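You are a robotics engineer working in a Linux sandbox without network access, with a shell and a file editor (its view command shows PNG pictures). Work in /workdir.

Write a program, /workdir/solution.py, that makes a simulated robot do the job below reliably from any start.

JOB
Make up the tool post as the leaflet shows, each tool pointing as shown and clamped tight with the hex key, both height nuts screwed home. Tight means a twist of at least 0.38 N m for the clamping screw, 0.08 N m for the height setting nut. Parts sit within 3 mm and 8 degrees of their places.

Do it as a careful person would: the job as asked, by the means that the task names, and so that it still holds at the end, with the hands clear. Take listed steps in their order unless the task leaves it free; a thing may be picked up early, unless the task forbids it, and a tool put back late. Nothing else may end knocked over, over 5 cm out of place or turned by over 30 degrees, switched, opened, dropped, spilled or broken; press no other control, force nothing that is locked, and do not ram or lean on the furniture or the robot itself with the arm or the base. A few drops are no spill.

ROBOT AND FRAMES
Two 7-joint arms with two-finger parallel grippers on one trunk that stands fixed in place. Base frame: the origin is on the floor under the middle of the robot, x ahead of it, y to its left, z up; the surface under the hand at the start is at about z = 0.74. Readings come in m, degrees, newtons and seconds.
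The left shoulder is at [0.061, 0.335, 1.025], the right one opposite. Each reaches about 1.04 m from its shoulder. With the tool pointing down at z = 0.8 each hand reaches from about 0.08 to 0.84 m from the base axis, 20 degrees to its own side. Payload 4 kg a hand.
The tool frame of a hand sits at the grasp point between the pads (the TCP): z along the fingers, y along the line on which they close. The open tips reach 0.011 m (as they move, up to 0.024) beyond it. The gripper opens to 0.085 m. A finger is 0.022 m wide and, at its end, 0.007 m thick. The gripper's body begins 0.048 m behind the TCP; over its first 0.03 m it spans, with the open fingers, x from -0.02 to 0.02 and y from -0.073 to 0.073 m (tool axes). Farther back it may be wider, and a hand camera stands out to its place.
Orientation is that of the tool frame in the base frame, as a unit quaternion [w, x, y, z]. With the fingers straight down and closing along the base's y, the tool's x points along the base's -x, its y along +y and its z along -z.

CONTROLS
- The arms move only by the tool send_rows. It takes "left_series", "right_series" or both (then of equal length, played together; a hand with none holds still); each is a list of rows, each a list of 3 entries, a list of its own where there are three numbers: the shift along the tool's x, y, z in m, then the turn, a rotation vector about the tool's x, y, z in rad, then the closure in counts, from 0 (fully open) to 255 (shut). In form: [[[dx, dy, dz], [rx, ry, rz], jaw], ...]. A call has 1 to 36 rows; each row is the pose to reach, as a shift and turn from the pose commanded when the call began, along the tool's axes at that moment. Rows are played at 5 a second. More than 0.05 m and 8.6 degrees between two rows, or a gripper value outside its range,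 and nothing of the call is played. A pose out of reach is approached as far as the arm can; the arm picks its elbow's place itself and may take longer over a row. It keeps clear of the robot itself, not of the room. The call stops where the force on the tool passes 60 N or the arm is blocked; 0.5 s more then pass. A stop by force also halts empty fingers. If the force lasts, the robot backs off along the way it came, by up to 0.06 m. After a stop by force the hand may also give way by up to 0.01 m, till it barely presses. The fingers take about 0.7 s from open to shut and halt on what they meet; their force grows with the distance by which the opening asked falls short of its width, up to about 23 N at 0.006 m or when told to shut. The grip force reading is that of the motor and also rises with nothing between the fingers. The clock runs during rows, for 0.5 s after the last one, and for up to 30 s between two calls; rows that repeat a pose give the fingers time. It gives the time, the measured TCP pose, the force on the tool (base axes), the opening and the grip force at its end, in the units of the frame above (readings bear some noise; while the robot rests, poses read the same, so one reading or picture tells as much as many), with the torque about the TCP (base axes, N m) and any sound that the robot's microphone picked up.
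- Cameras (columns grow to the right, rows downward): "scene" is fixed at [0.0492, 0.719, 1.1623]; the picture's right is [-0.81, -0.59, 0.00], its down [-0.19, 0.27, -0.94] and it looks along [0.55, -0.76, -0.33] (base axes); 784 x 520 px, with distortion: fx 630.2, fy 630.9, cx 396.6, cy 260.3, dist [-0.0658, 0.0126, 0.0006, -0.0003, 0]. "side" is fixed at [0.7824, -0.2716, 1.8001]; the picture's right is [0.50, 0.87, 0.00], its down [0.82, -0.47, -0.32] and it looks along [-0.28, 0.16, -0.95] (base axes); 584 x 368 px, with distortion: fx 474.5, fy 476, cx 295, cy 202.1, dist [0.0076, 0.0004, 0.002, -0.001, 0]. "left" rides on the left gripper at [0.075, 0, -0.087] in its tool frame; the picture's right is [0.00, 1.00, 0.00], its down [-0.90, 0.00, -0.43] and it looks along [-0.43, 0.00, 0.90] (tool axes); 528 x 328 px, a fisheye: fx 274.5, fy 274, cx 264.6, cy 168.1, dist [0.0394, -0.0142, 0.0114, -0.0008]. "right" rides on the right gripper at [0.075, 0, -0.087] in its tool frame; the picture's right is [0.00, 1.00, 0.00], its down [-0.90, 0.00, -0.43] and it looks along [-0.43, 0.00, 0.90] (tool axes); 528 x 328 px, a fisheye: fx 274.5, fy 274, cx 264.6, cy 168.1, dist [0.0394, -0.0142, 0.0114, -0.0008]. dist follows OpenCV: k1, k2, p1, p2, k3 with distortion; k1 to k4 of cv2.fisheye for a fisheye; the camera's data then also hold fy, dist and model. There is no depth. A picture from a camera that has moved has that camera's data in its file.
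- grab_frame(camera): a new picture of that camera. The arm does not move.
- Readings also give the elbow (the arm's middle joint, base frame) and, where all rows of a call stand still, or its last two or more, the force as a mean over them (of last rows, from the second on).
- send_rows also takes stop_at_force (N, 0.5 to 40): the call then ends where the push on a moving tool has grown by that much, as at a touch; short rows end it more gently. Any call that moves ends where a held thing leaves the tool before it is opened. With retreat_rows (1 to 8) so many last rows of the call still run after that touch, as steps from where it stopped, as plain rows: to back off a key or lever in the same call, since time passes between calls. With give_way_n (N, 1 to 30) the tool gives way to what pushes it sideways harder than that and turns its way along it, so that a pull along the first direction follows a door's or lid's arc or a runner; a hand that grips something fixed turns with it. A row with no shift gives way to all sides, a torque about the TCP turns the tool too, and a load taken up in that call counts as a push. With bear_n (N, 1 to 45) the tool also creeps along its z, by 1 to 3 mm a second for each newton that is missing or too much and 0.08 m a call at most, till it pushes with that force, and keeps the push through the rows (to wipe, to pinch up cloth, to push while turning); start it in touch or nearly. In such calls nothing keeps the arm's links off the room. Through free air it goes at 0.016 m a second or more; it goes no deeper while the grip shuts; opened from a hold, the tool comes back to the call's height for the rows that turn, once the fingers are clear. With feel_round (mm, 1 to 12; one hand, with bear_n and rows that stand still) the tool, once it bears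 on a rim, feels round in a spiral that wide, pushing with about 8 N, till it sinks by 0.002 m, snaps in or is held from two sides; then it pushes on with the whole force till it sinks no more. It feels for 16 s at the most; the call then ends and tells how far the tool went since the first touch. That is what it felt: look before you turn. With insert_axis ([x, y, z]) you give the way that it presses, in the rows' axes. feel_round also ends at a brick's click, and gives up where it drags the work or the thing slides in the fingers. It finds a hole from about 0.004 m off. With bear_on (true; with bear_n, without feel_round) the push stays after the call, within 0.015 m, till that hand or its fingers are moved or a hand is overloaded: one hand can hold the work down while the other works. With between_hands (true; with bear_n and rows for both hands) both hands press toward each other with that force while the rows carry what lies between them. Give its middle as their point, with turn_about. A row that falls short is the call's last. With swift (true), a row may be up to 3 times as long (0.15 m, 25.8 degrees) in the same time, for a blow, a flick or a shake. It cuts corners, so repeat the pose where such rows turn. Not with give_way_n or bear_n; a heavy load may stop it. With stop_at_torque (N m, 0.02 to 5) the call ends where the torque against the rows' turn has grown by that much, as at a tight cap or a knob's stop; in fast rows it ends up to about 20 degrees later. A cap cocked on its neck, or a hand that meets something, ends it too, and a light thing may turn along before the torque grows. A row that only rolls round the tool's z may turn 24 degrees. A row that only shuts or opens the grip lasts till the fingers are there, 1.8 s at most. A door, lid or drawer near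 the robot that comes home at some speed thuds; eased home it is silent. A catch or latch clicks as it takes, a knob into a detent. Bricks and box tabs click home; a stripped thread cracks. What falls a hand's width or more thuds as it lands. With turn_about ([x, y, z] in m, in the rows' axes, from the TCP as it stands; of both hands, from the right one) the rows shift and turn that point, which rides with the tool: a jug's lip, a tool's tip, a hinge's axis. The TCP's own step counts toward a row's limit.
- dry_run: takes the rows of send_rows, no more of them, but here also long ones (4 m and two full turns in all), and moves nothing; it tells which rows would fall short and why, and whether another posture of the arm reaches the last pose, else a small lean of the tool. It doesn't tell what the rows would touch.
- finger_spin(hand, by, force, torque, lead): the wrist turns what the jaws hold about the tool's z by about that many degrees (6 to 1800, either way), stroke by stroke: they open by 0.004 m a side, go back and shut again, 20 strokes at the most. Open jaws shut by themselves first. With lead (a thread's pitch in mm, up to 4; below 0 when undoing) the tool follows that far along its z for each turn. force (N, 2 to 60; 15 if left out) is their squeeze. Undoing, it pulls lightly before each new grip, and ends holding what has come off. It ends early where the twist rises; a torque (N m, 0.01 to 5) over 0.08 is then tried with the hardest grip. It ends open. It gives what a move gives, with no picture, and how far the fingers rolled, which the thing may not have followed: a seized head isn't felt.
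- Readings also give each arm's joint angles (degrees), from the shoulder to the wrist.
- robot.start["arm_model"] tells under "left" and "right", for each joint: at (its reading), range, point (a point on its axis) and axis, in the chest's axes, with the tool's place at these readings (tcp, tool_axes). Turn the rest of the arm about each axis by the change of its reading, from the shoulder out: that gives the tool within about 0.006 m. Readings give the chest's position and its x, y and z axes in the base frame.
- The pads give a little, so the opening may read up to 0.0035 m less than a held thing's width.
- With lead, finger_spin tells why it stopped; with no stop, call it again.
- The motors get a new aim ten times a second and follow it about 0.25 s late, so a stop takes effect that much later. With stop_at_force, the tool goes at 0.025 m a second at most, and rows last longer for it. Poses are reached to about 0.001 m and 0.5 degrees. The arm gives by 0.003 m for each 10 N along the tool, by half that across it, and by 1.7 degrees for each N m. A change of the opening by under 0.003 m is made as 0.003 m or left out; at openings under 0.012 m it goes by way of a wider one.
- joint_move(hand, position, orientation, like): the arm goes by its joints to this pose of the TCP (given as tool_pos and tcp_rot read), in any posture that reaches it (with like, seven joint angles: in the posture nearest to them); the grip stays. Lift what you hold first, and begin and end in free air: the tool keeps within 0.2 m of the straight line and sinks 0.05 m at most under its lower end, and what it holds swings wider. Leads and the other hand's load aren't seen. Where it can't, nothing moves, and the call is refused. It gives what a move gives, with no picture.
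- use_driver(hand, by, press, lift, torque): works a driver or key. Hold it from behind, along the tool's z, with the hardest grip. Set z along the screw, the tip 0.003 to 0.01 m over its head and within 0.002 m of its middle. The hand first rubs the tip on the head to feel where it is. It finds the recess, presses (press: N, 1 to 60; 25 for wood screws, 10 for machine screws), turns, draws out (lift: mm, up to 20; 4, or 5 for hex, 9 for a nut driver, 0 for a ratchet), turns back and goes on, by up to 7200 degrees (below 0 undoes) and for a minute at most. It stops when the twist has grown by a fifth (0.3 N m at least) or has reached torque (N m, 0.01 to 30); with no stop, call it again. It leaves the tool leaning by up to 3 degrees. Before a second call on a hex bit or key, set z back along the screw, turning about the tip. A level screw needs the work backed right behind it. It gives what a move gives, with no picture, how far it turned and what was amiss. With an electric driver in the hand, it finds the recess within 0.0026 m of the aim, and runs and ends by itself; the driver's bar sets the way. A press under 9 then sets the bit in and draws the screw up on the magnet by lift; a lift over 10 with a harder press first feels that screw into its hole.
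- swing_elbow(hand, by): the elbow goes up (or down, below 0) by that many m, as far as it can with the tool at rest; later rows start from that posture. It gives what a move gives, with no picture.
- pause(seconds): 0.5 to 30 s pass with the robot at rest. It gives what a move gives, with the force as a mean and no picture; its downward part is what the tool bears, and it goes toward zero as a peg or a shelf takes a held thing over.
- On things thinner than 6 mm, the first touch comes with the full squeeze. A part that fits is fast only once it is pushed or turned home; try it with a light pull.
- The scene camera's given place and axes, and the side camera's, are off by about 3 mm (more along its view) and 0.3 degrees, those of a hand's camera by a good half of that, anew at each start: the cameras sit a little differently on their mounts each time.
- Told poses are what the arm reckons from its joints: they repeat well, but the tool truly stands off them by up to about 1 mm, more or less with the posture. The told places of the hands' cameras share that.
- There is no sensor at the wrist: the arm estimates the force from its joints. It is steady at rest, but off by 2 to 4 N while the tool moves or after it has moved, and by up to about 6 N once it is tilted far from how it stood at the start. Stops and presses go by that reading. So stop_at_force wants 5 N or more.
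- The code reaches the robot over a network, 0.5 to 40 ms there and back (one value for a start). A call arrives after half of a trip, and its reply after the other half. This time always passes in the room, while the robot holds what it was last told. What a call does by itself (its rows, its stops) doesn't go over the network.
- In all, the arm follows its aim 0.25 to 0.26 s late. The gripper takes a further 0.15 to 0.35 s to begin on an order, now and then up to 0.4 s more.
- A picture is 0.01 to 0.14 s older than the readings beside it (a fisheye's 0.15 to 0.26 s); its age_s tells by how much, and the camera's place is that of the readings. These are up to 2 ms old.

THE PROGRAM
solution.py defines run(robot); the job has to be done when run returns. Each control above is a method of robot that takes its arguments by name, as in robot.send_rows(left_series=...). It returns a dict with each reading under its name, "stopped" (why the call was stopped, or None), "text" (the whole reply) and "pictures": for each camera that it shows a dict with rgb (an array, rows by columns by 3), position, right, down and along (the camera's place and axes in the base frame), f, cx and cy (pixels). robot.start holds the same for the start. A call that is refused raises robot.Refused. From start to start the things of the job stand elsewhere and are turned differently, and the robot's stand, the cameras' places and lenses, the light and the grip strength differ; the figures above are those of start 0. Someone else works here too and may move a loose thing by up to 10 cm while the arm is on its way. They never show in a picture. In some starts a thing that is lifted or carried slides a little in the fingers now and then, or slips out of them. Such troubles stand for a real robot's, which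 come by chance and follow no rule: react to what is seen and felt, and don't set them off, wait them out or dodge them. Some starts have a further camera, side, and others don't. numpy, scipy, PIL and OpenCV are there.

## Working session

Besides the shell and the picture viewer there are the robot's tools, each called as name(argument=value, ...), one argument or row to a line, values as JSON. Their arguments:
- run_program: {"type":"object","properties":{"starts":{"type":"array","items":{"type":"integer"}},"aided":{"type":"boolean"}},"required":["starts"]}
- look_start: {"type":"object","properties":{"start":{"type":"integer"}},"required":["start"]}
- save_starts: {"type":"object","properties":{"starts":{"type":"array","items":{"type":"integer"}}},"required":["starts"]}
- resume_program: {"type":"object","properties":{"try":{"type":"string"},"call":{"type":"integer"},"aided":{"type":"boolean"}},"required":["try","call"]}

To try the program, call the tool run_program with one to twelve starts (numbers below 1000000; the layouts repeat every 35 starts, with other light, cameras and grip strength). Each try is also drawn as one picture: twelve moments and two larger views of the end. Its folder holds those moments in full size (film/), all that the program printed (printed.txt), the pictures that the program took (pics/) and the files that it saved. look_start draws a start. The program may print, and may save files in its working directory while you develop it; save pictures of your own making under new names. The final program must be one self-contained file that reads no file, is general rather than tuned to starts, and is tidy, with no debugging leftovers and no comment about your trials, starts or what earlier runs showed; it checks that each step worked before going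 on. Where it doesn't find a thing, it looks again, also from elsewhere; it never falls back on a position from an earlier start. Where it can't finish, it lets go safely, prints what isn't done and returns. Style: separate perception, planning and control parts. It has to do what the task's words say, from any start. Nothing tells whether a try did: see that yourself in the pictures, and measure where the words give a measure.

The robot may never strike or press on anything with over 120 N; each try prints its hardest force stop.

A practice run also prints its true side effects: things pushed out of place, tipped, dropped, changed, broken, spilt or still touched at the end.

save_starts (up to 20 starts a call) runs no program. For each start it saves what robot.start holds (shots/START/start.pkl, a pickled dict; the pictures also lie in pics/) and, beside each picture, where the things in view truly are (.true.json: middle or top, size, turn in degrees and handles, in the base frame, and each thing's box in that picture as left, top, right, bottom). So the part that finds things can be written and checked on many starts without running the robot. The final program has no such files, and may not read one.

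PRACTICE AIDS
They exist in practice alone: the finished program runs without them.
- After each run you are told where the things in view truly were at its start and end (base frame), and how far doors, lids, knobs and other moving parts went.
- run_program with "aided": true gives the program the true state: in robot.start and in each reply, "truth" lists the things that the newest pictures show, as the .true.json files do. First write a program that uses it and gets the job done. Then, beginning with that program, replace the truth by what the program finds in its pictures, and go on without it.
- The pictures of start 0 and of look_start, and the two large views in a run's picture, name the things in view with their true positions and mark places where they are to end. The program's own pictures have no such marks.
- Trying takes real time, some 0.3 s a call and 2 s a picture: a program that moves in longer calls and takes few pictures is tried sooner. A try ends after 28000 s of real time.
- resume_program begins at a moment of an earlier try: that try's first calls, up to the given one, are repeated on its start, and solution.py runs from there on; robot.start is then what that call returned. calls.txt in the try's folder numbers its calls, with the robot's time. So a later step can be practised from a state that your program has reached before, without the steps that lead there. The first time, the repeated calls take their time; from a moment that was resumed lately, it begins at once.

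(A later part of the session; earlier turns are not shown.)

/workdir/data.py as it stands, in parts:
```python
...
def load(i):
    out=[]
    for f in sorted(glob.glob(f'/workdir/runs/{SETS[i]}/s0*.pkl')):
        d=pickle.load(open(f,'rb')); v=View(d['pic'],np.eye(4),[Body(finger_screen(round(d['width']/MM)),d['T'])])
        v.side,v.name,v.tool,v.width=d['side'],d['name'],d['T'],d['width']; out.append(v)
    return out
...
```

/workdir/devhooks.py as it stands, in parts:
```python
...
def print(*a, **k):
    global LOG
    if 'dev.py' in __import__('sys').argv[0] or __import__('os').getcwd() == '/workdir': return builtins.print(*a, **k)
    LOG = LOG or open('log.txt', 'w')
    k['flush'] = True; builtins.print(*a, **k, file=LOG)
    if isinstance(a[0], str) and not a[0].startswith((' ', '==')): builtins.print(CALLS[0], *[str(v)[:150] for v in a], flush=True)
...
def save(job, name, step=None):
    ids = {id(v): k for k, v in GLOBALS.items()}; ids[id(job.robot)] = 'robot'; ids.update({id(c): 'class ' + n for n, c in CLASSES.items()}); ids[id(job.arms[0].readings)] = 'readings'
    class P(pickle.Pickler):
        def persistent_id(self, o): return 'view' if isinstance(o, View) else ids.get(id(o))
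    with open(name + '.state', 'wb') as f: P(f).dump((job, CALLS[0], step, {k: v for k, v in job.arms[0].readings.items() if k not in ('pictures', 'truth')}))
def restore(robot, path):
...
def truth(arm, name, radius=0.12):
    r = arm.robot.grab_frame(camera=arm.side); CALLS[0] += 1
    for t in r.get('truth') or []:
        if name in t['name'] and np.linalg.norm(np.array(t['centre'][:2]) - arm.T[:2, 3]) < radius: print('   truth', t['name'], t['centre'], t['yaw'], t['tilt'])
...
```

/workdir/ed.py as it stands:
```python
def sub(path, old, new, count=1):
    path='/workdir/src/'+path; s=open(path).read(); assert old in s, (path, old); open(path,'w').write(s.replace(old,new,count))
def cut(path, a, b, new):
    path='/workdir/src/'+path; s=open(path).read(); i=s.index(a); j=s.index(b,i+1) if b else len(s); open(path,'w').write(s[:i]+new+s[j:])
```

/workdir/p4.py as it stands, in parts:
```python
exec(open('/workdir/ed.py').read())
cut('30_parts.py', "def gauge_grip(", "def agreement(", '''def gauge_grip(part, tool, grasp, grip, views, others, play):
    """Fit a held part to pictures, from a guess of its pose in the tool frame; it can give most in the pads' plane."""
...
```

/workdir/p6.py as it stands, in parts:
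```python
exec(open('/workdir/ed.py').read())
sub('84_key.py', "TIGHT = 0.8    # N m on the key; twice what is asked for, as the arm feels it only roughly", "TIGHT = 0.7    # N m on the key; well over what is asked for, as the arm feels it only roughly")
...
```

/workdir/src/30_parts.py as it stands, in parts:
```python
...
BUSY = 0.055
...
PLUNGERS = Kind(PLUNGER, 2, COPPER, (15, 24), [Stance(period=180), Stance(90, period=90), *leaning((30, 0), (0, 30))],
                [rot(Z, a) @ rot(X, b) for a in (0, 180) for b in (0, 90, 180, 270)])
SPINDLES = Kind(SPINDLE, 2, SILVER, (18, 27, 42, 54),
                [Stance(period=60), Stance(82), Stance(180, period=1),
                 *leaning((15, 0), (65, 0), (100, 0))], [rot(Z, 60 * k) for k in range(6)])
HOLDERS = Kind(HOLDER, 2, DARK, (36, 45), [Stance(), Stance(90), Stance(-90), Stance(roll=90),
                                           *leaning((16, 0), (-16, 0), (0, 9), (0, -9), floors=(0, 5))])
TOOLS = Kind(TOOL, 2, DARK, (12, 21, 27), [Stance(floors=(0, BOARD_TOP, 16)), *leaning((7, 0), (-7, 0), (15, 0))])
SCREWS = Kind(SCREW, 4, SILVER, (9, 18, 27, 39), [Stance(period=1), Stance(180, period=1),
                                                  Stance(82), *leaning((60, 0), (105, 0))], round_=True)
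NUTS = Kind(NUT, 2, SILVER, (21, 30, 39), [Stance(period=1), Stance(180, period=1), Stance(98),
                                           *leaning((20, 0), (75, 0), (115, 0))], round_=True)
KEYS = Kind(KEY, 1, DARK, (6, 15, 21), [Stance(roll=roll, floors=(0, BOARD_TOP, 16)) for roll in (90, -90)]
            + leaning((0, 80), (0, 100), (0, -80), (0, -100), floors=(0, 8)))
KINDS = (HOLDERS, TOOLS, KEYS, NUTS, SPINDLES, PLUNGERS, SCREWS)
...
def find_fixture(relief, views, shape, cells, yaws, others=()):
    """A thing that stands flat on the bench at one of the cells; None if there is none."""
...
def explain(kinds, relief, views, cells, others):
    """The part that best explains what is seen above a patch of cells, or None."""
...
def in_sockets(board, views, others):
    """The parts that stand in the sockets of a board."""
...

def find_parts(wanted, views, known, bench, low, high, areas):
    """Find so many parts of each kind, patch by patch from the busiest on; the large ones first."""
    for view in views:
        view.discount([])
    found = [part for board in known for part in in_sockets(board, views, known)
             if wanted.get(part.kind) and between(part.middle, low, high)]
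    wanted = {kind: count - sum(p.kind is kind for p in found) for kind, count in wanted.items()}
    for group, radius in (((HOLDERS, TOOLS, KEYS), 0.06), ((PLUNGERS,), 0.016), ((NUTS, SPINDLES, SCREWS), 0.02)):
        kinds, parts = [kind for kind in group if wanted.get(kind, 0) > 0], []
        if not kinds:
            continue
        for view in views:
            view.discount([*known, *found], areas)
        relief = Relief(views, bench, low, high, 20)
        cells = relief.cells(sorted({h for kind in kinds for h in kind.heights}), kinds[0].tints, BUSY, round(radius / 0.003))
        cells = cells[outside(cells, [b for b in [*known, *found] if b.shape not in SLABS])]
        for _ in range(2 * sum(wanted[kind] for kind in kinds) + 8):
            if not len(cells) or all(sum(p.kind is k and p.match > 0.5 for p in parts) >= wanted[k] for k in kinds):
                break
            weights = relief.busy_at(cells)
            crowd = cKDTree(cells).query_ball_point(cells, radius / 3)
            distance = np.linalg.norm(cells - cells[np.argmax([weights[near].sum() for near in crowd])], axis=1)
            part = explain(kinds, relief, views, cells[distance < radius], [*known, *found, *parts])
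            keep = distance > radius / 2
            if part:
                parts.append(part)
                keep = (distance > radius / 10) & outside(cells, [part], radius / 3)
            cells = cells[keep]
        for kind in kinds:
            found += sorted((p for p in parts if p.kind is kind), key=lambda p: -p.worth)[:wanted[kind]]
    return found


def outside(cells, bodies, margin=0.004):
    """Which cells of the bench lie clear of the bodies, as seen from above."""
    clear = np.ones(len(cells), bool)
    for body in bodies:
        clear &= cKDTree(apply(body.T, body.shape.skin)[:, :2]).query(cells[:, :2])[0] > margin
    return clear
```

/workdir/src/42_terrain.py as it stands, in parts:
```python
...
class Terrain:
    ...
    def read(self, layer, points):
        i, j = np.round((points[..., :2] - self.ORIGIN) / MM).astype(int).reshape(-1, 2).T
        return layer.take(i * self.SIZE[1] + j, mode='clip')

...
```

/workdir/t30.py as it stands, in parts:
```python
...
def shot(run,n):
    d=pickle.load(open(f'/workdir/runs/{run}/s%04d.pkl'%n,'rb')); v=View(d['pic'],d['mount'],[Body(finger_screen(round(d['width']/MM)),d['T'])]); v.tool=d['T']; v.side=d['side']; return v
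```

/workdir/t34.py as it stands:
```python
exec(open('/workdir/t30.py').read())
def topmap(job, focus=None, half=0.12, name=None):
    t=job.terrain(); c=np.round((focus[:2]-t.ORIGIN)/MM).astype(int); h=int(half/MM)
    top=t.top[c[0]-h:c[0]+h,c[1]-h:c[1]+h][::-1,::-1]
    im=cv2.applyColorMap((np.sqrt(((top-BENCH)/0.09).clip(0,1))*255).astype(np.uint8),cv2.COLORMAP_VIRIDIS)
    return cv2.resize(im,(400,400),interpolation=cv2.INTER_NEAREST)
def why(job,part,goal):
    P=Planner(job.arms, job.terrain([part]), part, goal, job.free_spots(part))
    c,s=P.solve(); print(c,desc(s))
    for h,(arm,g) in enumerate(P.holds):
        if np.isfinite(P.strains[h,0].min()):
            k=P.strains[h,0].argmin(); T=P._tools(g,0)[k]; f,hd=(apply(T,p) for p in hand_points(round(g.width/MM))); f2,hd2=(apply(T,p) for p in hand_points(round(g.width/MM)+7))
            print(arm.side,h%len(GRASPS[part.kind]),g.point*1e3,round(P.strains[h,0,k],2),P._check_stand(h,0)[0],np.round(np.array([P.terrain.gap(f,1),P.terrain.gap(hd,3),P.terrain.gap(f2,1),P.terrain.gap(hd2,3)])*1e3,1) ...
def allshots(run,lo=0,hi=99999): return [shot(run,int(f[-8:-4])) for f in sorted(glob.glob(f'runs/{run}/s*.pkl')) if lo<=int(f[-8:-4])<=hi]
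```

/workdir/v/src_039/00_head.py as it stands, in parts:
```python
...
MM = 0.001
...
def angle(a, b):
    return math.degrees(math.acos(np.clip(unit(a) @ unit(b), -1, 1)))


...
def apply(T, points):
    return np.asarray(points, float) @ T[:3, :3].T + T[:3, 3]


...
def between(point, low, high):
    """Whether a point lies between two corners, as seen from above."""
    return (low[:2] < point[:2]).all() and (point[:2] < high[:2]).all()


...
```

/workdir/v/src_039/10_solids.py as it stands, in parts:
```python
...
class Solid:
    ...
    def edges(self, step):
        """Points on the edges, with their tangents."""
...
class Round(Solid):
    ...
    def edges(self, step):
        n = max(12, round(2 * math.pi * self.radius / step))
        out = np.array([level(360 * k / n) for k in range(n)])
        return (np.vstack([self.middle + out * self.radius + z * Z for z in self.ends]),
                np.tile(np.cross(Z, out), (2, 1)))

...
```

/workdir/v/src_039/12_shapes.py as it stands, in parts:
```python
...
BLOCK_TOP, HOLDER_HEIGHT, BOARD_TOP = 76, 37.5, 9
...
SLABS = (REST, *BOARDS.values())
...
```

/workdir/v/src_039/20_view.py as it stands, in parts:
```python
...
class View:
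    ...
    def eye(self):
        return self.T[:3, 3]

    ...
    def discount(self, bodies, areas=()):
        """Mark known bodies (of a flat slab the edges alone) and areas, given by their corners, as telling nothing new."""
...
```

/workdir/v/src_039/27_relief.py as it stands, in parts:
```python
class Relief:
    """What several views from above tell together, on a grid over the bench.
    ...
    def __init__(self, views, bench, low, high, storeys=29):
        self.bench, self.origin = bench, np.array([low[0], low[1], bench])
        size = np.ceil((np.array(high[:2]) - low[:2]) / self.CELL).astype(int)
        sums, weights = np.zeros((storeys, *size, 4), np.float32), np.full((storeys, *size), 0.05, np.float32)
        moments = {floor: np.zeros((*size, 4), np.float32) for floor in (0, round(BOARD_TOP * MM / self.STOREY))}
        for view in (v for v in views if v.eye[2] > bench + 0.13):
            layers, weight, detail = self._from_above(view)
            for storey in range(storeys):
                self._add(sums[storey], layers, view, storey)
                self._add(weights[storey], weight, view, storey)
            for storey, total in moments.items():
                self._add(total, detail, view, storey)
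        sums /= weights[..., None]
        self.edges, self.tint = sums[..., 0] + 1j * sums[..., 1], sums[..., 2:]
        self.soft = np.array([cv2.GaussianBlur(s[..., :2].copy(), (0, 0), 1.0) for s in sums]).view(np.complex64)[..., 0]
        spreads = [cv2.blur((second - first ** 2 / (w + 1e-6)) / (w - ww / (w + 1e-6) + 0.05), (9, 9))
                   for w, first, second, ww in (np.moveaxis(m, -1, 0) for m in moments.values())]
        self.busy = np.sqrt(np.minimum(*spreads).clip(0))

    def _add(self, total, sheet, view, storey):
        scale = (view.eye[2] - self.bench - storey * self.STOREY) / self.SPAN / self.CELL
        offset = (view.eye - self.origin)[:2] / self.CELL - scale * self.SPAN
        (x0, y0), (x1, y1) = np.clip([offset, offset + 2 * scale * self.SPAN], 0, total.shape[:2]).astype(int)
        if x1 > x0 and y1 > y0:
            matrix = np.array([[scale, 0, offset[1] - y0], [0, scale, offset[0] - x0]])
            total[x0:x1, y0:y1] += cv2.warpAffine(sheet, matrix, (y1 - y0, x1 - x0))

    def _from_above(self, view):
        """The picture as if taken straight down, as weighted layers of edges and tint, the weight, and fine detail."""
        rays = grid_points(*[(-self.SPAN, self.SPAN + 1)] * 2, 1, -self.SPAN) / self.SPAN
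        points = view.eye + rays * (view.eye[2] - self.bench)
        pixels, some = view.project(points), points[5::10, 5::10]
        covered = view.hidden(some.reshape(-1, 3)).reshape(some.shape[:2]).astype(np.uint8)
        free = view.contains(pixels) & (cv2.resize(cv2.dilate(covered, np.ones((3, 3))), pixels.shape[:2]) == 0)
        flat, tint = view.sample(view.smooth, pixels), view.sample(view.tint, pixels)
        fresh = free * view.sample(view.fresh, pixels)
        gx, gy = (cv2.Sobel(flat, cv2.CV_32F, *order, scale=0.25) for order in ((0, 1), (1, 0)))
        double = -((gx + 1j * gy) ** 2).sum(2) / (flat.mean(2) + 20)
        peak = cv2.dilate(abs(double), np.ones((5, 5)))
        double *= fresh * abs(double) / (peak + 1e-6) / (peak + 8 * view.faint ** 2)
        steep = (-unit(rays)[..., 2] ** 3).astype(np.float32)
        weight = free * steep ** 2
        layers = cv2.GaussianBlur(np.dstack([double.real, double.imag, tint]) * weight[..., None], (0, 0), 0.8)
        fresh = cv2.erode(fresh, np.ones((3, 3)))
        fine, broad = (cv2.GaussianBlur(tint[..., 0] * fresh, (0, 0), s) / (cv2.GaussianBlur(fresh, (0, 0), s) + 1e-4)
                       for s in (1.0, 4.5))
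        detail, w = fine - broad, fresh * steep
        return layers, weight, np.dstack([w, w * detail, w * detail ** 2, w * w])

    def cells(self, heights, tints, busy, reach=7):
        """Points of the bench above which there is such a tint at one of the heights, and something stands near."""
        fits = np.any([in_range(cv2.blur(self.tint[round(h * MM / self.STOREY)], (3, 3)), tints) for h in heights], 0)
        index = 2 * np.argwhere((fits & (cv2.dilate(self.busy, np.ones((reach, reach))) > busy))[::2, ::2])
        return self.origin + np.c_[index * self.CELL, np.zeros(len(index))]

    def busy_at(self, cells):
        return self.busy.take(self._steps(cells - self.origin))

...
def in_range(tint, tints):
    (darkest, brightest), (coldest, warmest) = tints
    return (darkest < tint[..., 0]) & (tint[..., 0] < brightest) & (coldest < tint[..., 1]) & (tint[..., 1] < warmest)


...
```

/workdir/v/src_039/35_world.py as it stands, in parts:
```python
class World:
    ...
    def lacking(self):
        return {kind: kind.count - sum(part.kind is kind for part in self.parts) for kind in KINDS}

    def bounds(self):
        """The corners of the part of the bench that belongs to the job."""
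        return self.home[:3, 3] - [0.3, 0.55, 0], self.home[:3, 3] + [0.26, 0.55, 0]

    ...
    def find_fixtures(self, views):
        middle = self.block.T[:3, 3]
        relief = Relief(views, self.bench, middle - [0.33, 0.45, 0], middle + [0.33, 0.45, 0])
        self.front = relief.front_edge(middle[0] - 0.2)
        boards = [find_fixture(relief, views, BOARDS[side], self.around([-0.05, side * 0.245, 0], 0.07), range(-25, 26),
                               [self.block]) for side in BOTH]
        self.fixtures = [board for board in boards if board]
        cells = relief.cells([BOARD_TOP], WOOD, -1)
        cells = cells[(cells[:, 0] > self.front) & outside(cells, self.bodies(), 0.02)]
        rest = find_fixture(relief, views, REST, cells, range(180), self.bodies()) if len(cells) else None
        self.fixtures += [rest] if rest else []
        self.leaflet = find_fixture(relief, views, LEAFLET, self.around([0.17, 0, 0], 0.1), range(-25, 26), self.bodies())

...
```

run_program(
  starts=[45,51,35,36,37,38],
  aided=true,
)

```text
start 45: the program ran to its end; ended at 100 s after 75 calls; force stops 0; side effects: none; picture: runs/040_start45/film.png
truly, at the start (base frame, m): locking plunger middle [0.687, 0.152, 0.748], turned -160.0 degrees; cam spindle middle [0.527, -0.182, 0.762], turned -44.0 degrees; spare tool holder middle [0.687, -0.403, 0.768], turned 109.0 degrees; spare turning tool middle [0.606, -0.095, 0.746], turned 71.0 degrees; locking plunger middle [0.887, 0.347, 0.748], turned -8.0 degrees; cam spindle middle [0.639, 0.242, 0.773], turned 75.0 degrees; spare tool holder middle [0.775, 0.436, 0.768], turned 167.0 degrees; spare turning tool middle [0.488, 0.17, 0.746], turned -20.0 degrees; clamping screw middle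 [0.63, -0.22, 0.765], turned -90.0 degrees; clamping screw middle [0.63, -0.27, 0.765], turned -90.0 degrees; height setting nut middle [0.482, -0.094, 0.755], turned 94.0 degrees; clamping screw middle [0.63, 0.28, 0.765], turned -90.0 degrees; clamping screw middle [0.63, 0.33, 0.765], turned -90.0 degrees; height setting nut middle [0.526, 0.363, 0.755], turned 25.0 degrees; second holder board middle [0.655, 0.275, 0.759], turned -90.0 degrees; large hex key middle [0.53, 0.023, 0.759], turned -64.0 degrees
truly, at the end (base frame, m): locking plunger middle [0.687, 0.152, 0.748], turned -160.0 degrees; cam spindle middle [0.527, -0.182, 0.762], turned -44.0 degrees; spare tool holder middle [0.687, -0.403, 0.768], turned 109.0 degrees; spare turning tool middle [0.606, -0.095, 0.746], turned 71.0 degrees; locking plunger middle [0.887, 0.347, 0.748], turned -8.0 degrees; cam spindle middle [0.639, 0.242, 0.773], turned 75.0 degrees; spare tool holder middle [0.775, 0.436, 0.768], turned 167.0 degrees; spare turning tool middle [0.488, 0.17, 0.746], turned -20.0 degrees; clamping screw middle [0.63, -0.22, 0.765], turned -90.0 degrees; clamping screw middle [0.63, -0.27, 0.765], turned -90.0 degrees; height setting nut middle [0.482, -0.094, 0.755], turned 94.0 degrees; clamping screw middle [0.63, 0.28, 0.765], turned -90.0 degrees; clamping screw middle [0.63, 0.33, 0.765], turned -90.0 degrees; height setting nut middle [0.526, 0.363, 0.755], turned 25.0 degrees; tool post block middle [0.705, 0.03, 0.781], turned -90.0 degrees; large hex key middle [0.53, 0.023, 0.759], turned -64.0 degrees
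75 done [[-27, 14, 1, 90, 0, 77, 78], [5, 62, -32, 47, -2, 64, 72]] wall 73 cpu 15

start 51: the program ran to its end; ended at 99 s after 75 calls; force stops 0; side effects: none; picture: runs/040_start51/film.png
truly, at the start (base frame, m): locking plunger middle [0.59, -0.275, 0.757], turned -49.0 degrees; cam spindle middle [0.487, -0.171, 0.762], turned 36.0 degrees; spare tool holder middle [0.853, -0.382, 0.768], turned 176.0 degrees; spare turning tool middle [0.495, -0.061, 0.746], turned 13.0 degrees; locking plunger middle [0.61, 0.056, 0.748], turned 19.0 degrees; cam spindle middle [0.624, 0.225, 0.773], turned -87.0 degrees; spare tool holder middle [0.637, 0.393, 0.772], turned 73.0 degrees; spare turning tool middle [0.556, 0.132, 0.746], turned 109.0 degrees; clamping screw middle [0.673, -0.25, 0.754], turned -97.0 degrees; clamping screw middle [0.625, -0.233, 0.754], turned -77.0 degrees; height setting nut middle [0.758, -0.202, 0.764], turned -115.0 degrees; clamping screw middle [0.621, 0.28, 0.765], turned -87.0 degrees; clamping screw middle [0.619, 0.33, 0.765], turned -87.0 degrees; height setting nut middle [0.821, 0.114, 0.755], turned -64.0 degrees; large hex key middle [0.539, -0.007, 0.759], turned -84.0 degrees; hex key rest middle [0.539, -0.007, 0.748], turned -84.0 degrees
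truly, at the end (base frame, m): locking plunger middle [0.59, -0.275, 0.757], turned -49.0 degrees; cam spindle middle [0.487, -0.171, 0.762], turned 36.0 degrees; spare tool holder middle [0.853, -0.382, 0.768], turned 176.0 degrees; spare turning tool middle [0.495, -0.061, 0.746], turned 13.0 degrees; locking plunger middle [0.61, 0.056, 0.748], turned 19.0 degrees; cam spindle middle [0.624, 0.225, 0.773], turned -87.0 degrees; spare tool holder middle [0.637, 0.393, 0.772], turned 73.0 degrees; spare turning tool middle [0.556, 0.132, 0.746], turned 109.0 degrees; clamping screw middle [0.673, -0.25, 0.754], turned -97.0 degrees; clamping screw middle [0.625, -0.233, 0.754], turned -77.0 degrees; height setting nut middle [0.758, -0.202, 0.764], turned -115.0 degrees; clamping screw middle [0.621, 0.28, 0.765], turned -87.0 degrees; clamping screw middle [0.619, 0.33, 0.765], turned -87.0 degrees; height setting nut middle [0.821, 0.114, 0.755], turned -64.0 degrees; tool post block middle [0.705, 0.03, 0.781], turned -90.0 degrees; large hex key middle [0.539, -0.007, 0.759], turned -84.0 degrees
75 done [[-60, 19, -45, 88, 14, 78, 64], [3, 63, -37, 48, 4, 64, 69]] wall 85 cpu 14

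start 35: the program ran to its end; ended at 104 s after 78 calls; force stops 0; side effects: none; picture: runs/040_start35/film.png
truly, at the start (base frame, m): locking plunger middle [0.632, -0.467, 0.748], turned -72.0 degrees; cam spindle middle [0.452, -0.312, 0.762], turned 132.0 degrees; spare tool holder middle [0.464, -0.202, 0.773], turned 150.0 degrees; spare turning tool middle [0.689, -0.305, 0.755], turned 101.0 degrees; locking plunger middle [0.728, 0.094, 0.748], turned -130.0 degrees; cam spindle middle [0.58, 0.175, 0.773], turned -90.0 degrees; spare tool holder middle [0.521, 0.354, 0.768], turned 85.0 degrees; spare turning tool middle [0.676, 0.309, 0.755], turned 155.0 degrees; clamping screw middle [0.582, -0.258, 0.765], turned -89.0 degrees; clamping screw middle [0.595, -0.309, 0.754], turned 133.0 degrees; height setting nut middle [0.484, -0.386, 0.755], turned 1.0 degrees; clamping screw middle [0.58, 0.23, 0.765], turned -90.0 degrees; clamping screw middle [0.612, 0.281, 0.754], turned -158.0 degrees; height setting nut middle [0.645, 0.1, 0.755], turned 53.0 degrees; first holder board middle [0.606, -0.253, 0.759], turned -89.0 degrees; large hex key middle [0.482, -0.057, 0.759], turned -95.0 degrees
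truly, at the end (base frame, m): locking plunger middle [0.632, -0.467, 0.748], turned -72.0 degrees; cam spindle middle [0.452, -0.312, 0.762], turned 132.0 degrees; spare tool holder middle [0.464, -0.202, 0.773], turned 150.0 degrees; spare turning tool middle [0.689, -0.305, 0.755], turned 101.0 degrees; locking plunger middle [0.728, 0.094, 0.748], turned -130.0 degrees; cam spindle middle [0.58, 0.175, 0.773], turned -90.0 degrees; spare tool holder middle [0.521, 0.354, 0.768], turned 85.0 degrees; spare turning tool middle [0.676, 0.309, 0.755], turned 155.0 degrees; clamping screw middle [0.582, -0.258, 0.765], turned -89.0 degrees; clamping screw middle [0.595, -0.309, 0.754], turned 133.0 degrees; height setting nut middle [0.484, -0.386, 0.755], turned 1.0 degrees; clamping screw middle [0.58, 0.23, 0.765], turned -90.0 degrees; clamping screw middle [0.612, 0.281, 0.754], turned -158.0 degrees; height setting nut middle [0.645, 0.1, 0.755], turned 53.0 degrees; tool post block middle [0.655, -0.02, 0.781], turned -90.0 degrees; tool post leaflet middle [0.862, 0.017, 0.873], turned -89.0 degrees
78 done [[-23, 14, 7, 90, -2, 76, 80], [11, 64, -46, 38, 31, 84, 73]] wall 77 cpu 14

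start 36: the program ran to its end; ended at 101 s after 78 calls; force stops 0; side effects: none; picture: runs/040_start36/film.png
truly, at the start (base frame, m): locking plunger middle [0.533, 0.098, 0.748], turned -109.0 degrees; cam spindle middle [0.704, -0.15, 0.762], turned 166.0 degrees; spare tool holder middle [0.649, -0.421, 0.768], turned 157.0 degrees; spare turning tool middle [0.749, -0.303, 0.746], turned -23.0 degrees; locking plunger middle [0.708, 0.161, 0.757], turned -17.0 degrees; cam spindle middle [0.635, 0.177, 0.771], turned 159.0 degrees; spare tool holder middle [0.438, 0.135, 0.768], turned -16.0 degrees; spare turning tool middle [0.491, 0.28, 0.755], turned -91.0 degrees; clamping screw middle [0.626, -0.216, 0.754], turned 159.0 degrees; clamping screw middle [0.612, -0.287, 0.754], turned -121.0 degrees; height setting nut middle [0.449, -0.239, 0.755], turned 147.0 degrees; clamping screw middle [0.599, 0.203, 0.754], turned -29.0 degrees; clamping screw middle [0.615, 0.277, 0.754], turned -40.0 degrees; height setting nut middle [0.691, 0.344, 0.752], turned -170.0 degrees; first holder board middle [0.605, -0.265, 0.759], turned -90.0 degrees; large hex key middle [0.462, -0.041, 0.759], turned -111.0 degrees
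truly, at the end (base frame, m): locking plunger middle [0.533, 0.098, 0.748], turned -109.0 degrees; cam spindle middle [0.704, -0.15, 0.762], turned 166.0 degrees; spare tool holder middle [0.649, -0.421, 0.768], turned 157.0 degrees; spare turning tool middle [0.749, -0.303, 0.746], turned -23.0 degrees; locking plunger middle [0.708, 0.161, 0.757], turned -17.0 degrees; cam spindle middle [0.635, 0.177, 0.771], turned 159.0 degrees; spare tool holder middle [0.438, 0.135, 0.768], turned -16.0 degrees; spare turning tool middle [0.491, 0.28, 0.755], turned -91.0 degrees; clamping screw middle [0.626, -0.216, 0.754], turned 159.0 degrees; clamping screw middle [0.612, -0.287, 0.754], turned -121.0 degrees; height setting nut middle [0.449, -0.239, 0.755], turned 147.0 degrees; clamping screw middle [0.599, 0.203, 0.754], turned -29.0 degrees; clamping screw middle [0.615, 0.277, 0.754], turned -40.0 degrees; height setting nut middle [0.691, 0.344, 0.752], turned -170.0 degrees; tool post block middle [0.655, -0.02, 0.781], turned -90.0 degrees; tool post leaflet middle [0.858, 0.015, 0.873], turned -95.0 degrees
78 done [[-26, 14, 2, 89, 0, 77, 78], [12, 61, -33, 41, 18, 81, 78]] wall 84 cpu 15

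start 37: the program ran to its end; ended at 105 s after 78 calls; force stops 0; side effects: none; picture: runs/040_start37/film.png
truly, at the start (base frame, m): locking plunger middle [0.528, -0.249, 0.757], turned 73.0 degrees; cam spindle middle [0.676, -0.327, 0.75], turned -90.0 degrees; spare tool holder middle [0.496, -0.087, 0.768], turned 83.0 degrees; spare turning tool middle [0.467, -0.183, 0.746], turned -13.0 degrees; locking plunger middle [0.54, 0.389, 0.748], turned 61.0 degrees; cam spindle middle [0.578, 0.232, 0.773], turned 5.0 degrees; spare tool holder middle [0.653, 0.199, 0.777], turned 50.0 degrees; spare turning tool middle [0.462, 0.17, 0.746], turned -121.0 degrees; clamping screw middle [0.58, -0.22, 0.765], turned -90.0 degrees; clamping screw middle [0.599, -0.284, 0.754], turned 21.0 degrees; height setting nut middle [0.534, 0.073, 0.755], turned -27.0 degrees; clamping screw middle [0.634, 0.299, 0.754], turned 13.0 degrees; clamping screw middle [0.583, 0.369, 0.745], turned 66.0 degrees; height setting nut middle [0.484, 0.413, 0.755], turned -77.0 degrees; second holder board middle [0.602, 0.261, 0.759], turned -97.0 degrees; first holder board middle [0.605, -0.215, 0.759], turned -90.0 degrees
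truly, at the end (base frame, m): locking plunger middle [0.528, -0.249, 0.757], turned 73.0 degrees; cam spindle middle [0.676, -0.327, 0.75], turned -90.0 degrees; spare tool holder middle [0.496, -0.087, 0.768], turned 83.0 degrees; spare turning tool middle [0.467, -0.183, 0.746], turned -13.0 degrees; locking plunger middle [0.54, 0.389, 0.748], turned 61.0 degrees; cam spindle middle [0.578, 0.232, 0.773], turned 5.0 degrees; spare tool holder middle [0.653, 0.199, 0.777], turned 50.0 degrees; spare turning tool middle [0.462, 0.17, 0.746], turned -121.0 degrees; clamping screw middle [0.58, -0.22, 0.765], turned -90.0 degrees; clamping screw middle [0.599, -0.284, 0.754], turned 21.0 degrees; height setting nut middle [0.534, 0.073, 0.755], turned -27.0 degrees; clamping screw middle [0.634, 0.299, 0.754], turned 13.0 degrees; clamping screw middle [0.583, 0.369, 0.745], turned 66.0 degrees; height setting nut middle [0.484, 0.413, 0.755], turned -77.0 degrees; tool post block middle [0.655, 0.03, 0.781], turned -90.0 degrees; tool post leaflet middle [0.892, 0.074, 0.873], turned -94.0 degrees
78 done [[-53, 17, -34, 88, 10, 77, 68], [9, 60, -39, 51, 16, 66, 56]] wall 80 cpu 15

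start 38: the program ran to its end; ended at 96 s after 75 calls; force stops 0; side effects: none; picture: runs/040_start38/film.png
truly, at the start (base frame, m): locking plunger middle [0.532, -0.022, 0.748], turned 33.0 degrees; cam spindle middle [0.597, 0.202, 0.762], turned -5.0 degrees; spare tool holder middle [0.431, -0.235, 0.768], turned -130.0 degrees; spare turning tool middle [0.65, -0.148, 0.755], turned -170.0 degrees; locking plunger middle [0.54, 0.033, 0.748], turned -126.0 degrees; cam spindle middle [0.622, 0.359, 0.771], turned -169.0 degrees; spare tool holder middle [0.674, 0.247, 0.777], turned 101.0 degrees; spare turning tool middle [0.531, 0.438, 0.746], turned 75.0 degrees; clamping screw middle [0.6, -0.124, 0.754], turned -28.0 degrees; clamping screw middle [0.564, -0.208, 0.754], turned -24.0 degrees; height setting nut middle [0.757, -0.282, 0.755], turned 79.0 degrees; clamping screw middle [0.58, 0.33, 0.765], turned -90.0 degrees; clamping screw middle [0.632, 0.44, 0.745], turned -101.0 degrees; height setting nut middle [0.428, 0.338, 0.755], turned -60.0 degrees; second holder board middle [0.605, 0.325, 0.759], turned -90.0 degrees; large hex key middle [0.457, 0.06, 0.759], turned -79.0 degrees
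truly, at the end (base frame, m): locking plunger middle [0.532, -0.022, 0.748], turned 33.0 degrees; cam spindle middle [0.597, 0.202, 0.762], turned -5.0 degrees; spare tool holder middle [0.431, -0.235, 0.768], turned -130.0 degrees; spare turning tool middle [0.65, -0.148, 0.755], turned -170.0 degrees; locking plunger middle [0.54, 0.033, 0.748], turned -126.0 degrees; cam spindle middle [0.622, 0.359, 0.771], turned -169.0 degrees; spare tool holder middle [0.674, 0.247, 0.777], turned 101.0 degrees; spare turning tool middle [0.531, 0.438, 0.746], turned 75.0 degrees; clamping screw middle [0.6, -0.124, 0.754], turned -28.0 degrees; clamping screw middle [0.564, -0.208, 0.754], turned -24.0 degrees; height setting nut middle [0.757, -0.282, 0.755], turned 79.0 degrees; clamping screw middle [0.58, 0.33, 0.765], turned -90.0 degrees; clamping screw middle [0.632, 0.44, 0.745], turned -101.0 degrees; height setting nut middle [0.428, 0.338, 0.755], turned -60.0 degrees; tool post block middle [0.655, 0.08, 0.781], turned -90.0 degrees; large hex key middle [0.457, 0.06, 0.759], turned -79.0 degrees
75 done [[-27, 14, 2, 90, -1, 76, 79], [22, 58, -14, 46, -6, 67, 64]] wall 71 cpu 14
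```

```bash
cd /workdir; head -60 v/top.txt
```

```text
top - 20:53:56 up  5:52,  0 users,  load average: 0.11, 0.18, 1.89
%Cpu(s):  2.4 us,  4.9 sy,  0.0 ni, 92.7 id,  0.0 wa,  0.0 hi,  0.0 si,  0.0 st 
MiB Mem :   3984.7 total,   3353.2 free,    354.2 used,    505.1 buff/cache     
MiB Swap:      0.0 total,      0.0 free,      0.0 used.   3630.5 avail Mem 
  439 root      20   0   35596  17792   5052 S   0.0   0.4   3:47.94 python3.13
top - 20:54:16 up  5:52,  0 users,  load average: 0.08, 0.17, 1.85
%Cpu(s):  0.2 us,  0.3 sy,  0.0 ni, 99.4 id,  0.0 wa,  0.0 hi,  0.0 si,  0.0 st 
MiB Mem :   3984.7 total,   3352.8 free,    354.3 used,    505.4 buff/cache     
MiB Swap:      0.0 total,      0.0 free,      0.0 used.   3630.4 avail Mem 
  439 root      20   0   35596  17792   5052 S   0.8   0.4   3:48.11 python3.13
top - 20:54:36 up  5:52,  0 users,  load average: 0.05, 0.15, 1.81
%Cpu(s):  1.1 us,  0.5 sy,  0.0 ni, 98.3 id,  0.0 wa,  0.0 hi,  0.0 si,  0.0 st 
MiB Mem :   3984.7 total,   3325.2 free,    394.0 used,    493.2 buff/cache     
MiB Swap:      0.0 total,      0.0 free,      0.0 used.   3590.8 avail Mem 
  439 root      20   0   35596  17792   5052 S   0.9   0.4   3:48.30 python3.13
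12083 agent     20   0  126208  47448  17564 R   0.9   1.2   0:00.18 python3.13
12080 agent     20   0   19712  14864   8628 S   0.2   0.4   0:00.04 python3.13
12086 agent     20   0   18280  14336   8616 S   0.2   0.4   0:00.04 python3.13
top - 20:54:56 up  5:53,  0 users,  load average: 0.96, 0.36, 1.84
%Cpu(s): 27.0 us,  3.5 sy,  0.0 ni, 69.1 id,  0.0 wa,  0.0 hi,  0.1 si,  0.1 st 
MiB Mem :   3984.7 total,   2737.8 free,    950.3 used,    524.6 buff/cache     
MiB Swap:      0.0 total,      0.0 free,      0.0 used.   3034.4 avail Mem 
12103 agent     20   0  524204 210636  54400 S  14.7   5.2   0:02.94 python3.13
12099 agent     20   0  524208 210788  54548 S  14.4   5.2   0:02.89 python3.13
12091 agent     20   0  484988 171656  54520 S  12.9   4.2   0:02.58 python3.13
12083 agent     20   0  520148 206628  54456 S  12.6   5.1   0:02.71 python3.13
12096 agent     20   0   18852  15216   8772 S   1.0   0.4   0:00.21 python3.13
12100 agent     20   0   18852  15160   8716 R   1.0   0.4   0:00.21 python3.13
  439 root      20   0   35596  17792   5052 S   0.9   0.4   3:48.48 python3.13
12080 agent     20   0   18812  15092   8712 S   0.7   0.4   0:00.19 python3.13
12086 agent     20   0   18812  15120   8740 S   0.7   0.4   0:00.18 python3.13
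top - 20:55:16 up  5:53,  0 users,  load average: 0.82, 0.36, 1.81
%Cpu(s): 24.5 us,  3.4 sy,  0.0 ni, 72.0 id,  0.0 wa,  0.0 hi,  0.0 si,  0.0 st 
MiB Mem :   3984.7 total,   2291.6 free,   1367.3 used,    554.1 buff/cache     
MiB Swap:      0.0 total,      0.0 free,      0.0 used.   2617.4 avail Mem 
12111 agent     20   0  489048 175744  54532 S  13.0   4.3   0:02.60 python3.13
12119 agent     20   0  520144 206776  54612 S  10.7   5.1   0:02.14 python3.13
12091 agent     20   0  545520 231204  54520 S   7.5   5.7   0:04.08 python3.13
12099 agent     20   0  549584 235312  54548 S   6.4   5.8   0:04.18 python3.13
12083 agent     20   0  545524 231144  54456 S   6.2   5.7   0:03.96 python3.13
12103 agent     20   0  510364 196068  54400 R   5.5   4.8   0:04.04 python3.13
12108 agent     20   0   18892  15200   8736 S   1.0   0.4   0:00.20 python3.13
12116 agent     20   0   18832  15120   8732 S   0.7   0.4   0:00.15 python3.13
  439 root      20   0   35596  17792   5052 S   0.7   0.4   3:48.62 python3.13
12086 agent     20   0   18812  15172   8740 S   0.6   0.4   0:00.31 python3.13
12100 agent     20   0   18852  15184   8716 S   0.6   0.4   0:00.34 python3.13
12080 agent     20   0   18812  15140   8712 S   0.6   0.4   0:00.31 python3.13
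12096 agent     20   0   18852  15240   8772 S   0.6   0.4   0:00.33 python3.13
top - 20:55:36 up  5:53,  0 users,  load average: 1.01, 0.44, 1.80
%Cpu(s): 30.0 us,  4.4 sy,  0.0 ni, 65.4 id,  0.0 wa,  0.0 hi,  0.1 si,  0.0 st 
MiB Mem :   3984.7 total,   2099.3 free,   1555.2 used,    558.8 buff/cache     
MiB Swap:      0.0 total,      0.0 free,      0.0 used.   2429.5 avail Mem 
12103 agent     20   0  57
```

```bash
cd /workdir; cat > p7.py <<'E'
exec(open('/workdir/ed.py').read())
cut('27_relief.py','        sums, weights = np.zeros','        spreads = [','''        edges, weights = np.zeros((storeys, *size, 2), np.float32), np.full((storeys, *size), 0.05, np.float32)
        self.tint = np.zeros((storeys, *(size + 1) // 2, 2), np.float32)    # on every other cell
        moments = {floor: np.zeros((*size, 4), np.float32) for floor in (0, round(BOARD_TOP * MM / self.STOREY))}
        for view in (v for v in views if v.eye[2] > bench + 0.13):
            lines, tint, weight, detail = self._from_above(view)
            for storey in range(storeys):
                self._add(edges[storey], lines, view, storey)
                self._add(self.tint[storey], tint, view, storey, 2)
                self._add(weights[storey], weight, view, storey)
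            for storey, total in moments.items():
                self._add(total, detail, view, storey)
        edges /= weights[..., None]
        self.tint /= weights[:, ::2, ::2, None]
        del weights
        self.edges = edges.view(np.complex64)[..., 0]
        self.soft = np.empty_like(self.edges)
        for storey, layer in enumerate(edges):
            self.soft[storey] = cv2.GaussianBlur(layer, (0, 0), 1.0).view(np.complex64)[..., 0]
''')
sub('27_relief.py','''    def _add(self, total, sheet, view, storey):
        scale = (view.eye[2] - self.bench - storey * self.STOREY) / self.SPAN / self.CELL
        offset = (view.eye - self.origin)[:2] / self.CELL - scale * self.SPAN
''','''    def _add(self, total, sheet, view, storey, stride=1):
        scale = (view.eye[2] - self.bench - storey * self.STOREY) / self.SPAN / self.CELL / stride
        offset = (view.eye - self.origin)[:2] / self.CELL / stride - scale * self.SPAN
''')
sub('27_relief.py','as weighted layers of edges and tint, the weight, and fine detail','as weighted edges, weighted tint, the weight, and fine detail')
sub('27_relief.py','''        layers = cv2.GaussianBlur(np.dstack([double.real, double.imag, tint]) * weight[..., None], (0, 0), 0.8)
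''','''        lines = cv2.GaussianBlur(np.dstack([double.real, double.imag]) * weight[..., None], (0, 0), 0.8)
        shades = cv2.GaussianBlur(tint * weight[..., None], (0, 0), 1.3)
''')
sub('27_relief.py','return layers, weight,','return lines, shades, weight,')
sub('27_relief.py','''        fits = np.any([in_range(cv2.blur(self.tint[round(h * MM / self.STOREY)], (3, 3)), tints) for h in heights], 0)
        index = 2 * np.argwhere((fits & (cv2.dilate(self.busy, np.ones((reach, reach))) > busy))[::2, ::2])
''','''        fits = np.any([in_range(self.tint[round(h * MM / self.STOREY)], tints) for h in heights], 0)
        index = 2 * np.argwhere(fits & (cv2.dilate(self.busy, np.ones((reach, reach))) > busy)[::2, ::2])
''')
sub('35_world.py','middle + [0.33, 0.45, 0])','middle + [0.2, 0.45, 0], 15)')
sub('35_world.py','''        self.leaflet = find_fixture(''','''        relief = Relief(views, self.bench, middle - [0, 0.33, 0], middle + [0.35, 0.33, 0])
        self.leaflet = find_fixture(''')
cut('30_parts.py','def find_parts(','def outside(','''def find_parts(wanted, views, known, bench, low, high, areas):
    """Find so many parts of each kind; the large ones first."""
    for view in views:
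        view.discount([])
    found = [part for board in known for part in in_sockets(board, views, known)
             if wanted.get(part.kind) and between(part.middle, low, high)]
    for group, radius in (((HOLDERS, TOOLS, KEYS), 0.06), ((PLUNGERS,), 0.016), ((NUTS, SPINDLES, SCREWS), 0.02)):
        counts = {kind: wanted.get(kind, 0) - sum(p.kind is kind for p in found) for kind in group}
        counts = {kind: count for kind, count in counts.items() if count > 0}
        if counts:
            for view in views:
                view.discount([*known, *found], areas)
            found += find_group(counts, radius, Relief(views, bench, low, high, 20), views, [*known, *found])
    for view in views:
        view.discount([])
    return found


def find_group(counts, radius, relief, views, known):
    """Find parts of kinds that look alike, in patches of that radius, from the busiest on."""
    kinds, parts = list(counts), []
    cells = relief.cells(sorted({h for kind in kinds for h in kind.heights}), kinds[0].tints, BUSY, round(radius / 0.003))
    cells = cells[outside(cells, [body for body in known if body.shape not in SLABS])]
    for _ in range(2 * sum(counts.values()) + 8):
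        if not len(cells) or all(sum(p.kind is k and p.match > 0.5 for p in parts) >= counts[k] for k in kinds):
            break
        weights = relief.busy_at(cells)
        crowd = cKDTree(cells).query_ball_point(cells, radius / 3)
        distance = np.linalg.norm(cells - cells[np.argmax([weights[near].sum() for near in crowd])], axis=1)
        part = explain(kinds, relief, views, cells[distance < radius], [*known, *parts])
        keep = distance > radius / 2
        if part:
            parts.append(part)
            keep = (distance > radius / 10) & outside(cells, [part], radius / 3)
        cells = cells[keep]
    parts.sort(key=lambda part: -part.worth)
    return [part for kind in kinds for part in [p for p in parts if p.kind is kind][:counts[kind]]]


''')
E
python3 p7.py; cat > t40.py <<'E'
exec(open('/workdir/t34.py').read())
import resource
def load_survey(k):
    run=[f[5:] for f in glob.glob('runs/04[0-3]_start*') if int(f.split('start')[1])%35==k%35 and os.path.exists(f+'/end.state')][0]
    job=restore(None,run+'/end'); views=[]
    for n in job.numbers:
        v=shot(run,n); v.arm=job.arms[v.side=='right']; v.T=v.told@v.arm.mount; views.append(v)
    T={}
    for ts in pickle.load(open(f'runs/{run}/truth.pkl','rb')):
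        for t in ts or []: T[t['name'],tuple(t['centre'])]=t
    return job,views,list(T.values())
def kind_of(t):
    n=t['name']
    if any(w in n for w in ('board','rest','leaflet','block')): return None
    return HOLDERS if 'holder' in n else next(k for k in KINDS if k.name in n)
def judge(parts,T):
    out=[]; used=set()
    for t in T:
        k=kind_of(t)
        if not k: continue
        def ctr(p):
            c=apply(p.T,p.shape.corners); return p.middle if k.round else (c.min(0)+c.max(0))/2
        ps=[p for p in parts if p.kind is k]; p=min(ps,key=lambda p:np.linalg.norm(ctr(p)-t['centre']),default=None)
        d=(ctr(p)-t['centre'])*1e3 if p else [99]
        if np.linalg.norm(d)>12: out.append('MISS %s %s tilt %d'%(k.name,t['centre'],t['tilt'])); continue
        used.add(id(p)); tilt=angle(p.T[:3,2],Z)
        if np.linalg.norm(d)>3.5 or (k not in(KEYS,PLUNGERS) and abs(tilt-t['tilt'])>8): out.append('off %s %s tilt %d/%d m%.2f'%(k.name,np.round(d,1),tilt,t['tilt'],p.match))
    out+=['GHOST %s %s m%.2f'%(p.kind.name,np.round(p.middle,3),p.match) for p in parts if id(p) not in used]
    return out
if __name__=='__main__':
  for k in map(int,sys.argv[1:]):
    job,views,T=load_survey(k); w=job.world; t=time.process_time()
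    w.find_fixtures(views); w.parts=w.find_parts(w.lacking(),views,*w.bounds())
    print(k,'fix',len(w.fixtures),w.leaflet is not None,'t',round(time.process_time()-t),'MB',resource.getrusage(0).ru_maxrss//1024,judge(w.parts,T),'screws',[round(p.match,2) for p in w.parts if p.kind is SCREWS],flush=True)
    os.makedirs('runs/sv',exist_ok=True); job.robot=None
    for a in job.arms: a.robot=None
    job.robot=job.arms[0].robot=job.arms[1].robot='r'; save(job,'runs/sv/%d'%k,'x')
E
export OMP_NUM_THREADS=1 OPENBLAS_NUM_THREADS=1; (python3 t40.py 0 1 2 > v/o1.txt 2>&1 & python3 t40.py 3 10 16 > v/o2.txt 2>&1; wait); cat v/o1.txt v/o2.txt
```

```text
Traceback (most recent call last):
  File "/workdir/t40.py", line 34, in <module>
    print(k,'fix',len(w.fixtures),w.leaflet is not None,'t',round(time.process_time()-t),'MB',resource.getrusage(0).ru_maxrss//1024,judge(w.parts,T),'screws',[round(p.match,2) for p in w.parts if p.kind is SCREWS],flush=True)
                                                                                                                                    ~~~~~^^^^^^^^^^^
  File "/workdir/t40.py", line 19, in judge
    k=kind_of(t)
  File "/workdir/t40.py", line 15, in kind_of
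    return HOLDERS if 'holder' in n else next(k for k in KINDS if k.name in n)
                                         ~~~~^^^^^^^^^^^^^^^^^^^^^^^^^^^^^^^^^
StopIteration
Traceback (most recent call last):
  File "/workdir/t40.py", line 34, in <module>
    print(k,'fix',len(w.fixtures),w.leaflet is not None,'t',round(time.process_time()-t),'MB',resource.getrusage(0).ru_maxrss//1024,judge(w.parts,T),'screws',[round(p.match,2) for p in w.parts if p.kind is SCREWS],flush=True)
                                                                                                                                    ~~~~~^^^^^^^^^^^
  File "/workdir/t40.py", line 19, in judge
    k=kind_of(t)
  File "/workdir/t40.py", line 15, in kind_of
    return HOLDERS if 'holder' in n else next(k for k in KINDS if k.name in n)
                                         ~~~~^^^^^^^^^^^^^^^^^^^^^^^^^^^^^^^^^
StopIteration
```

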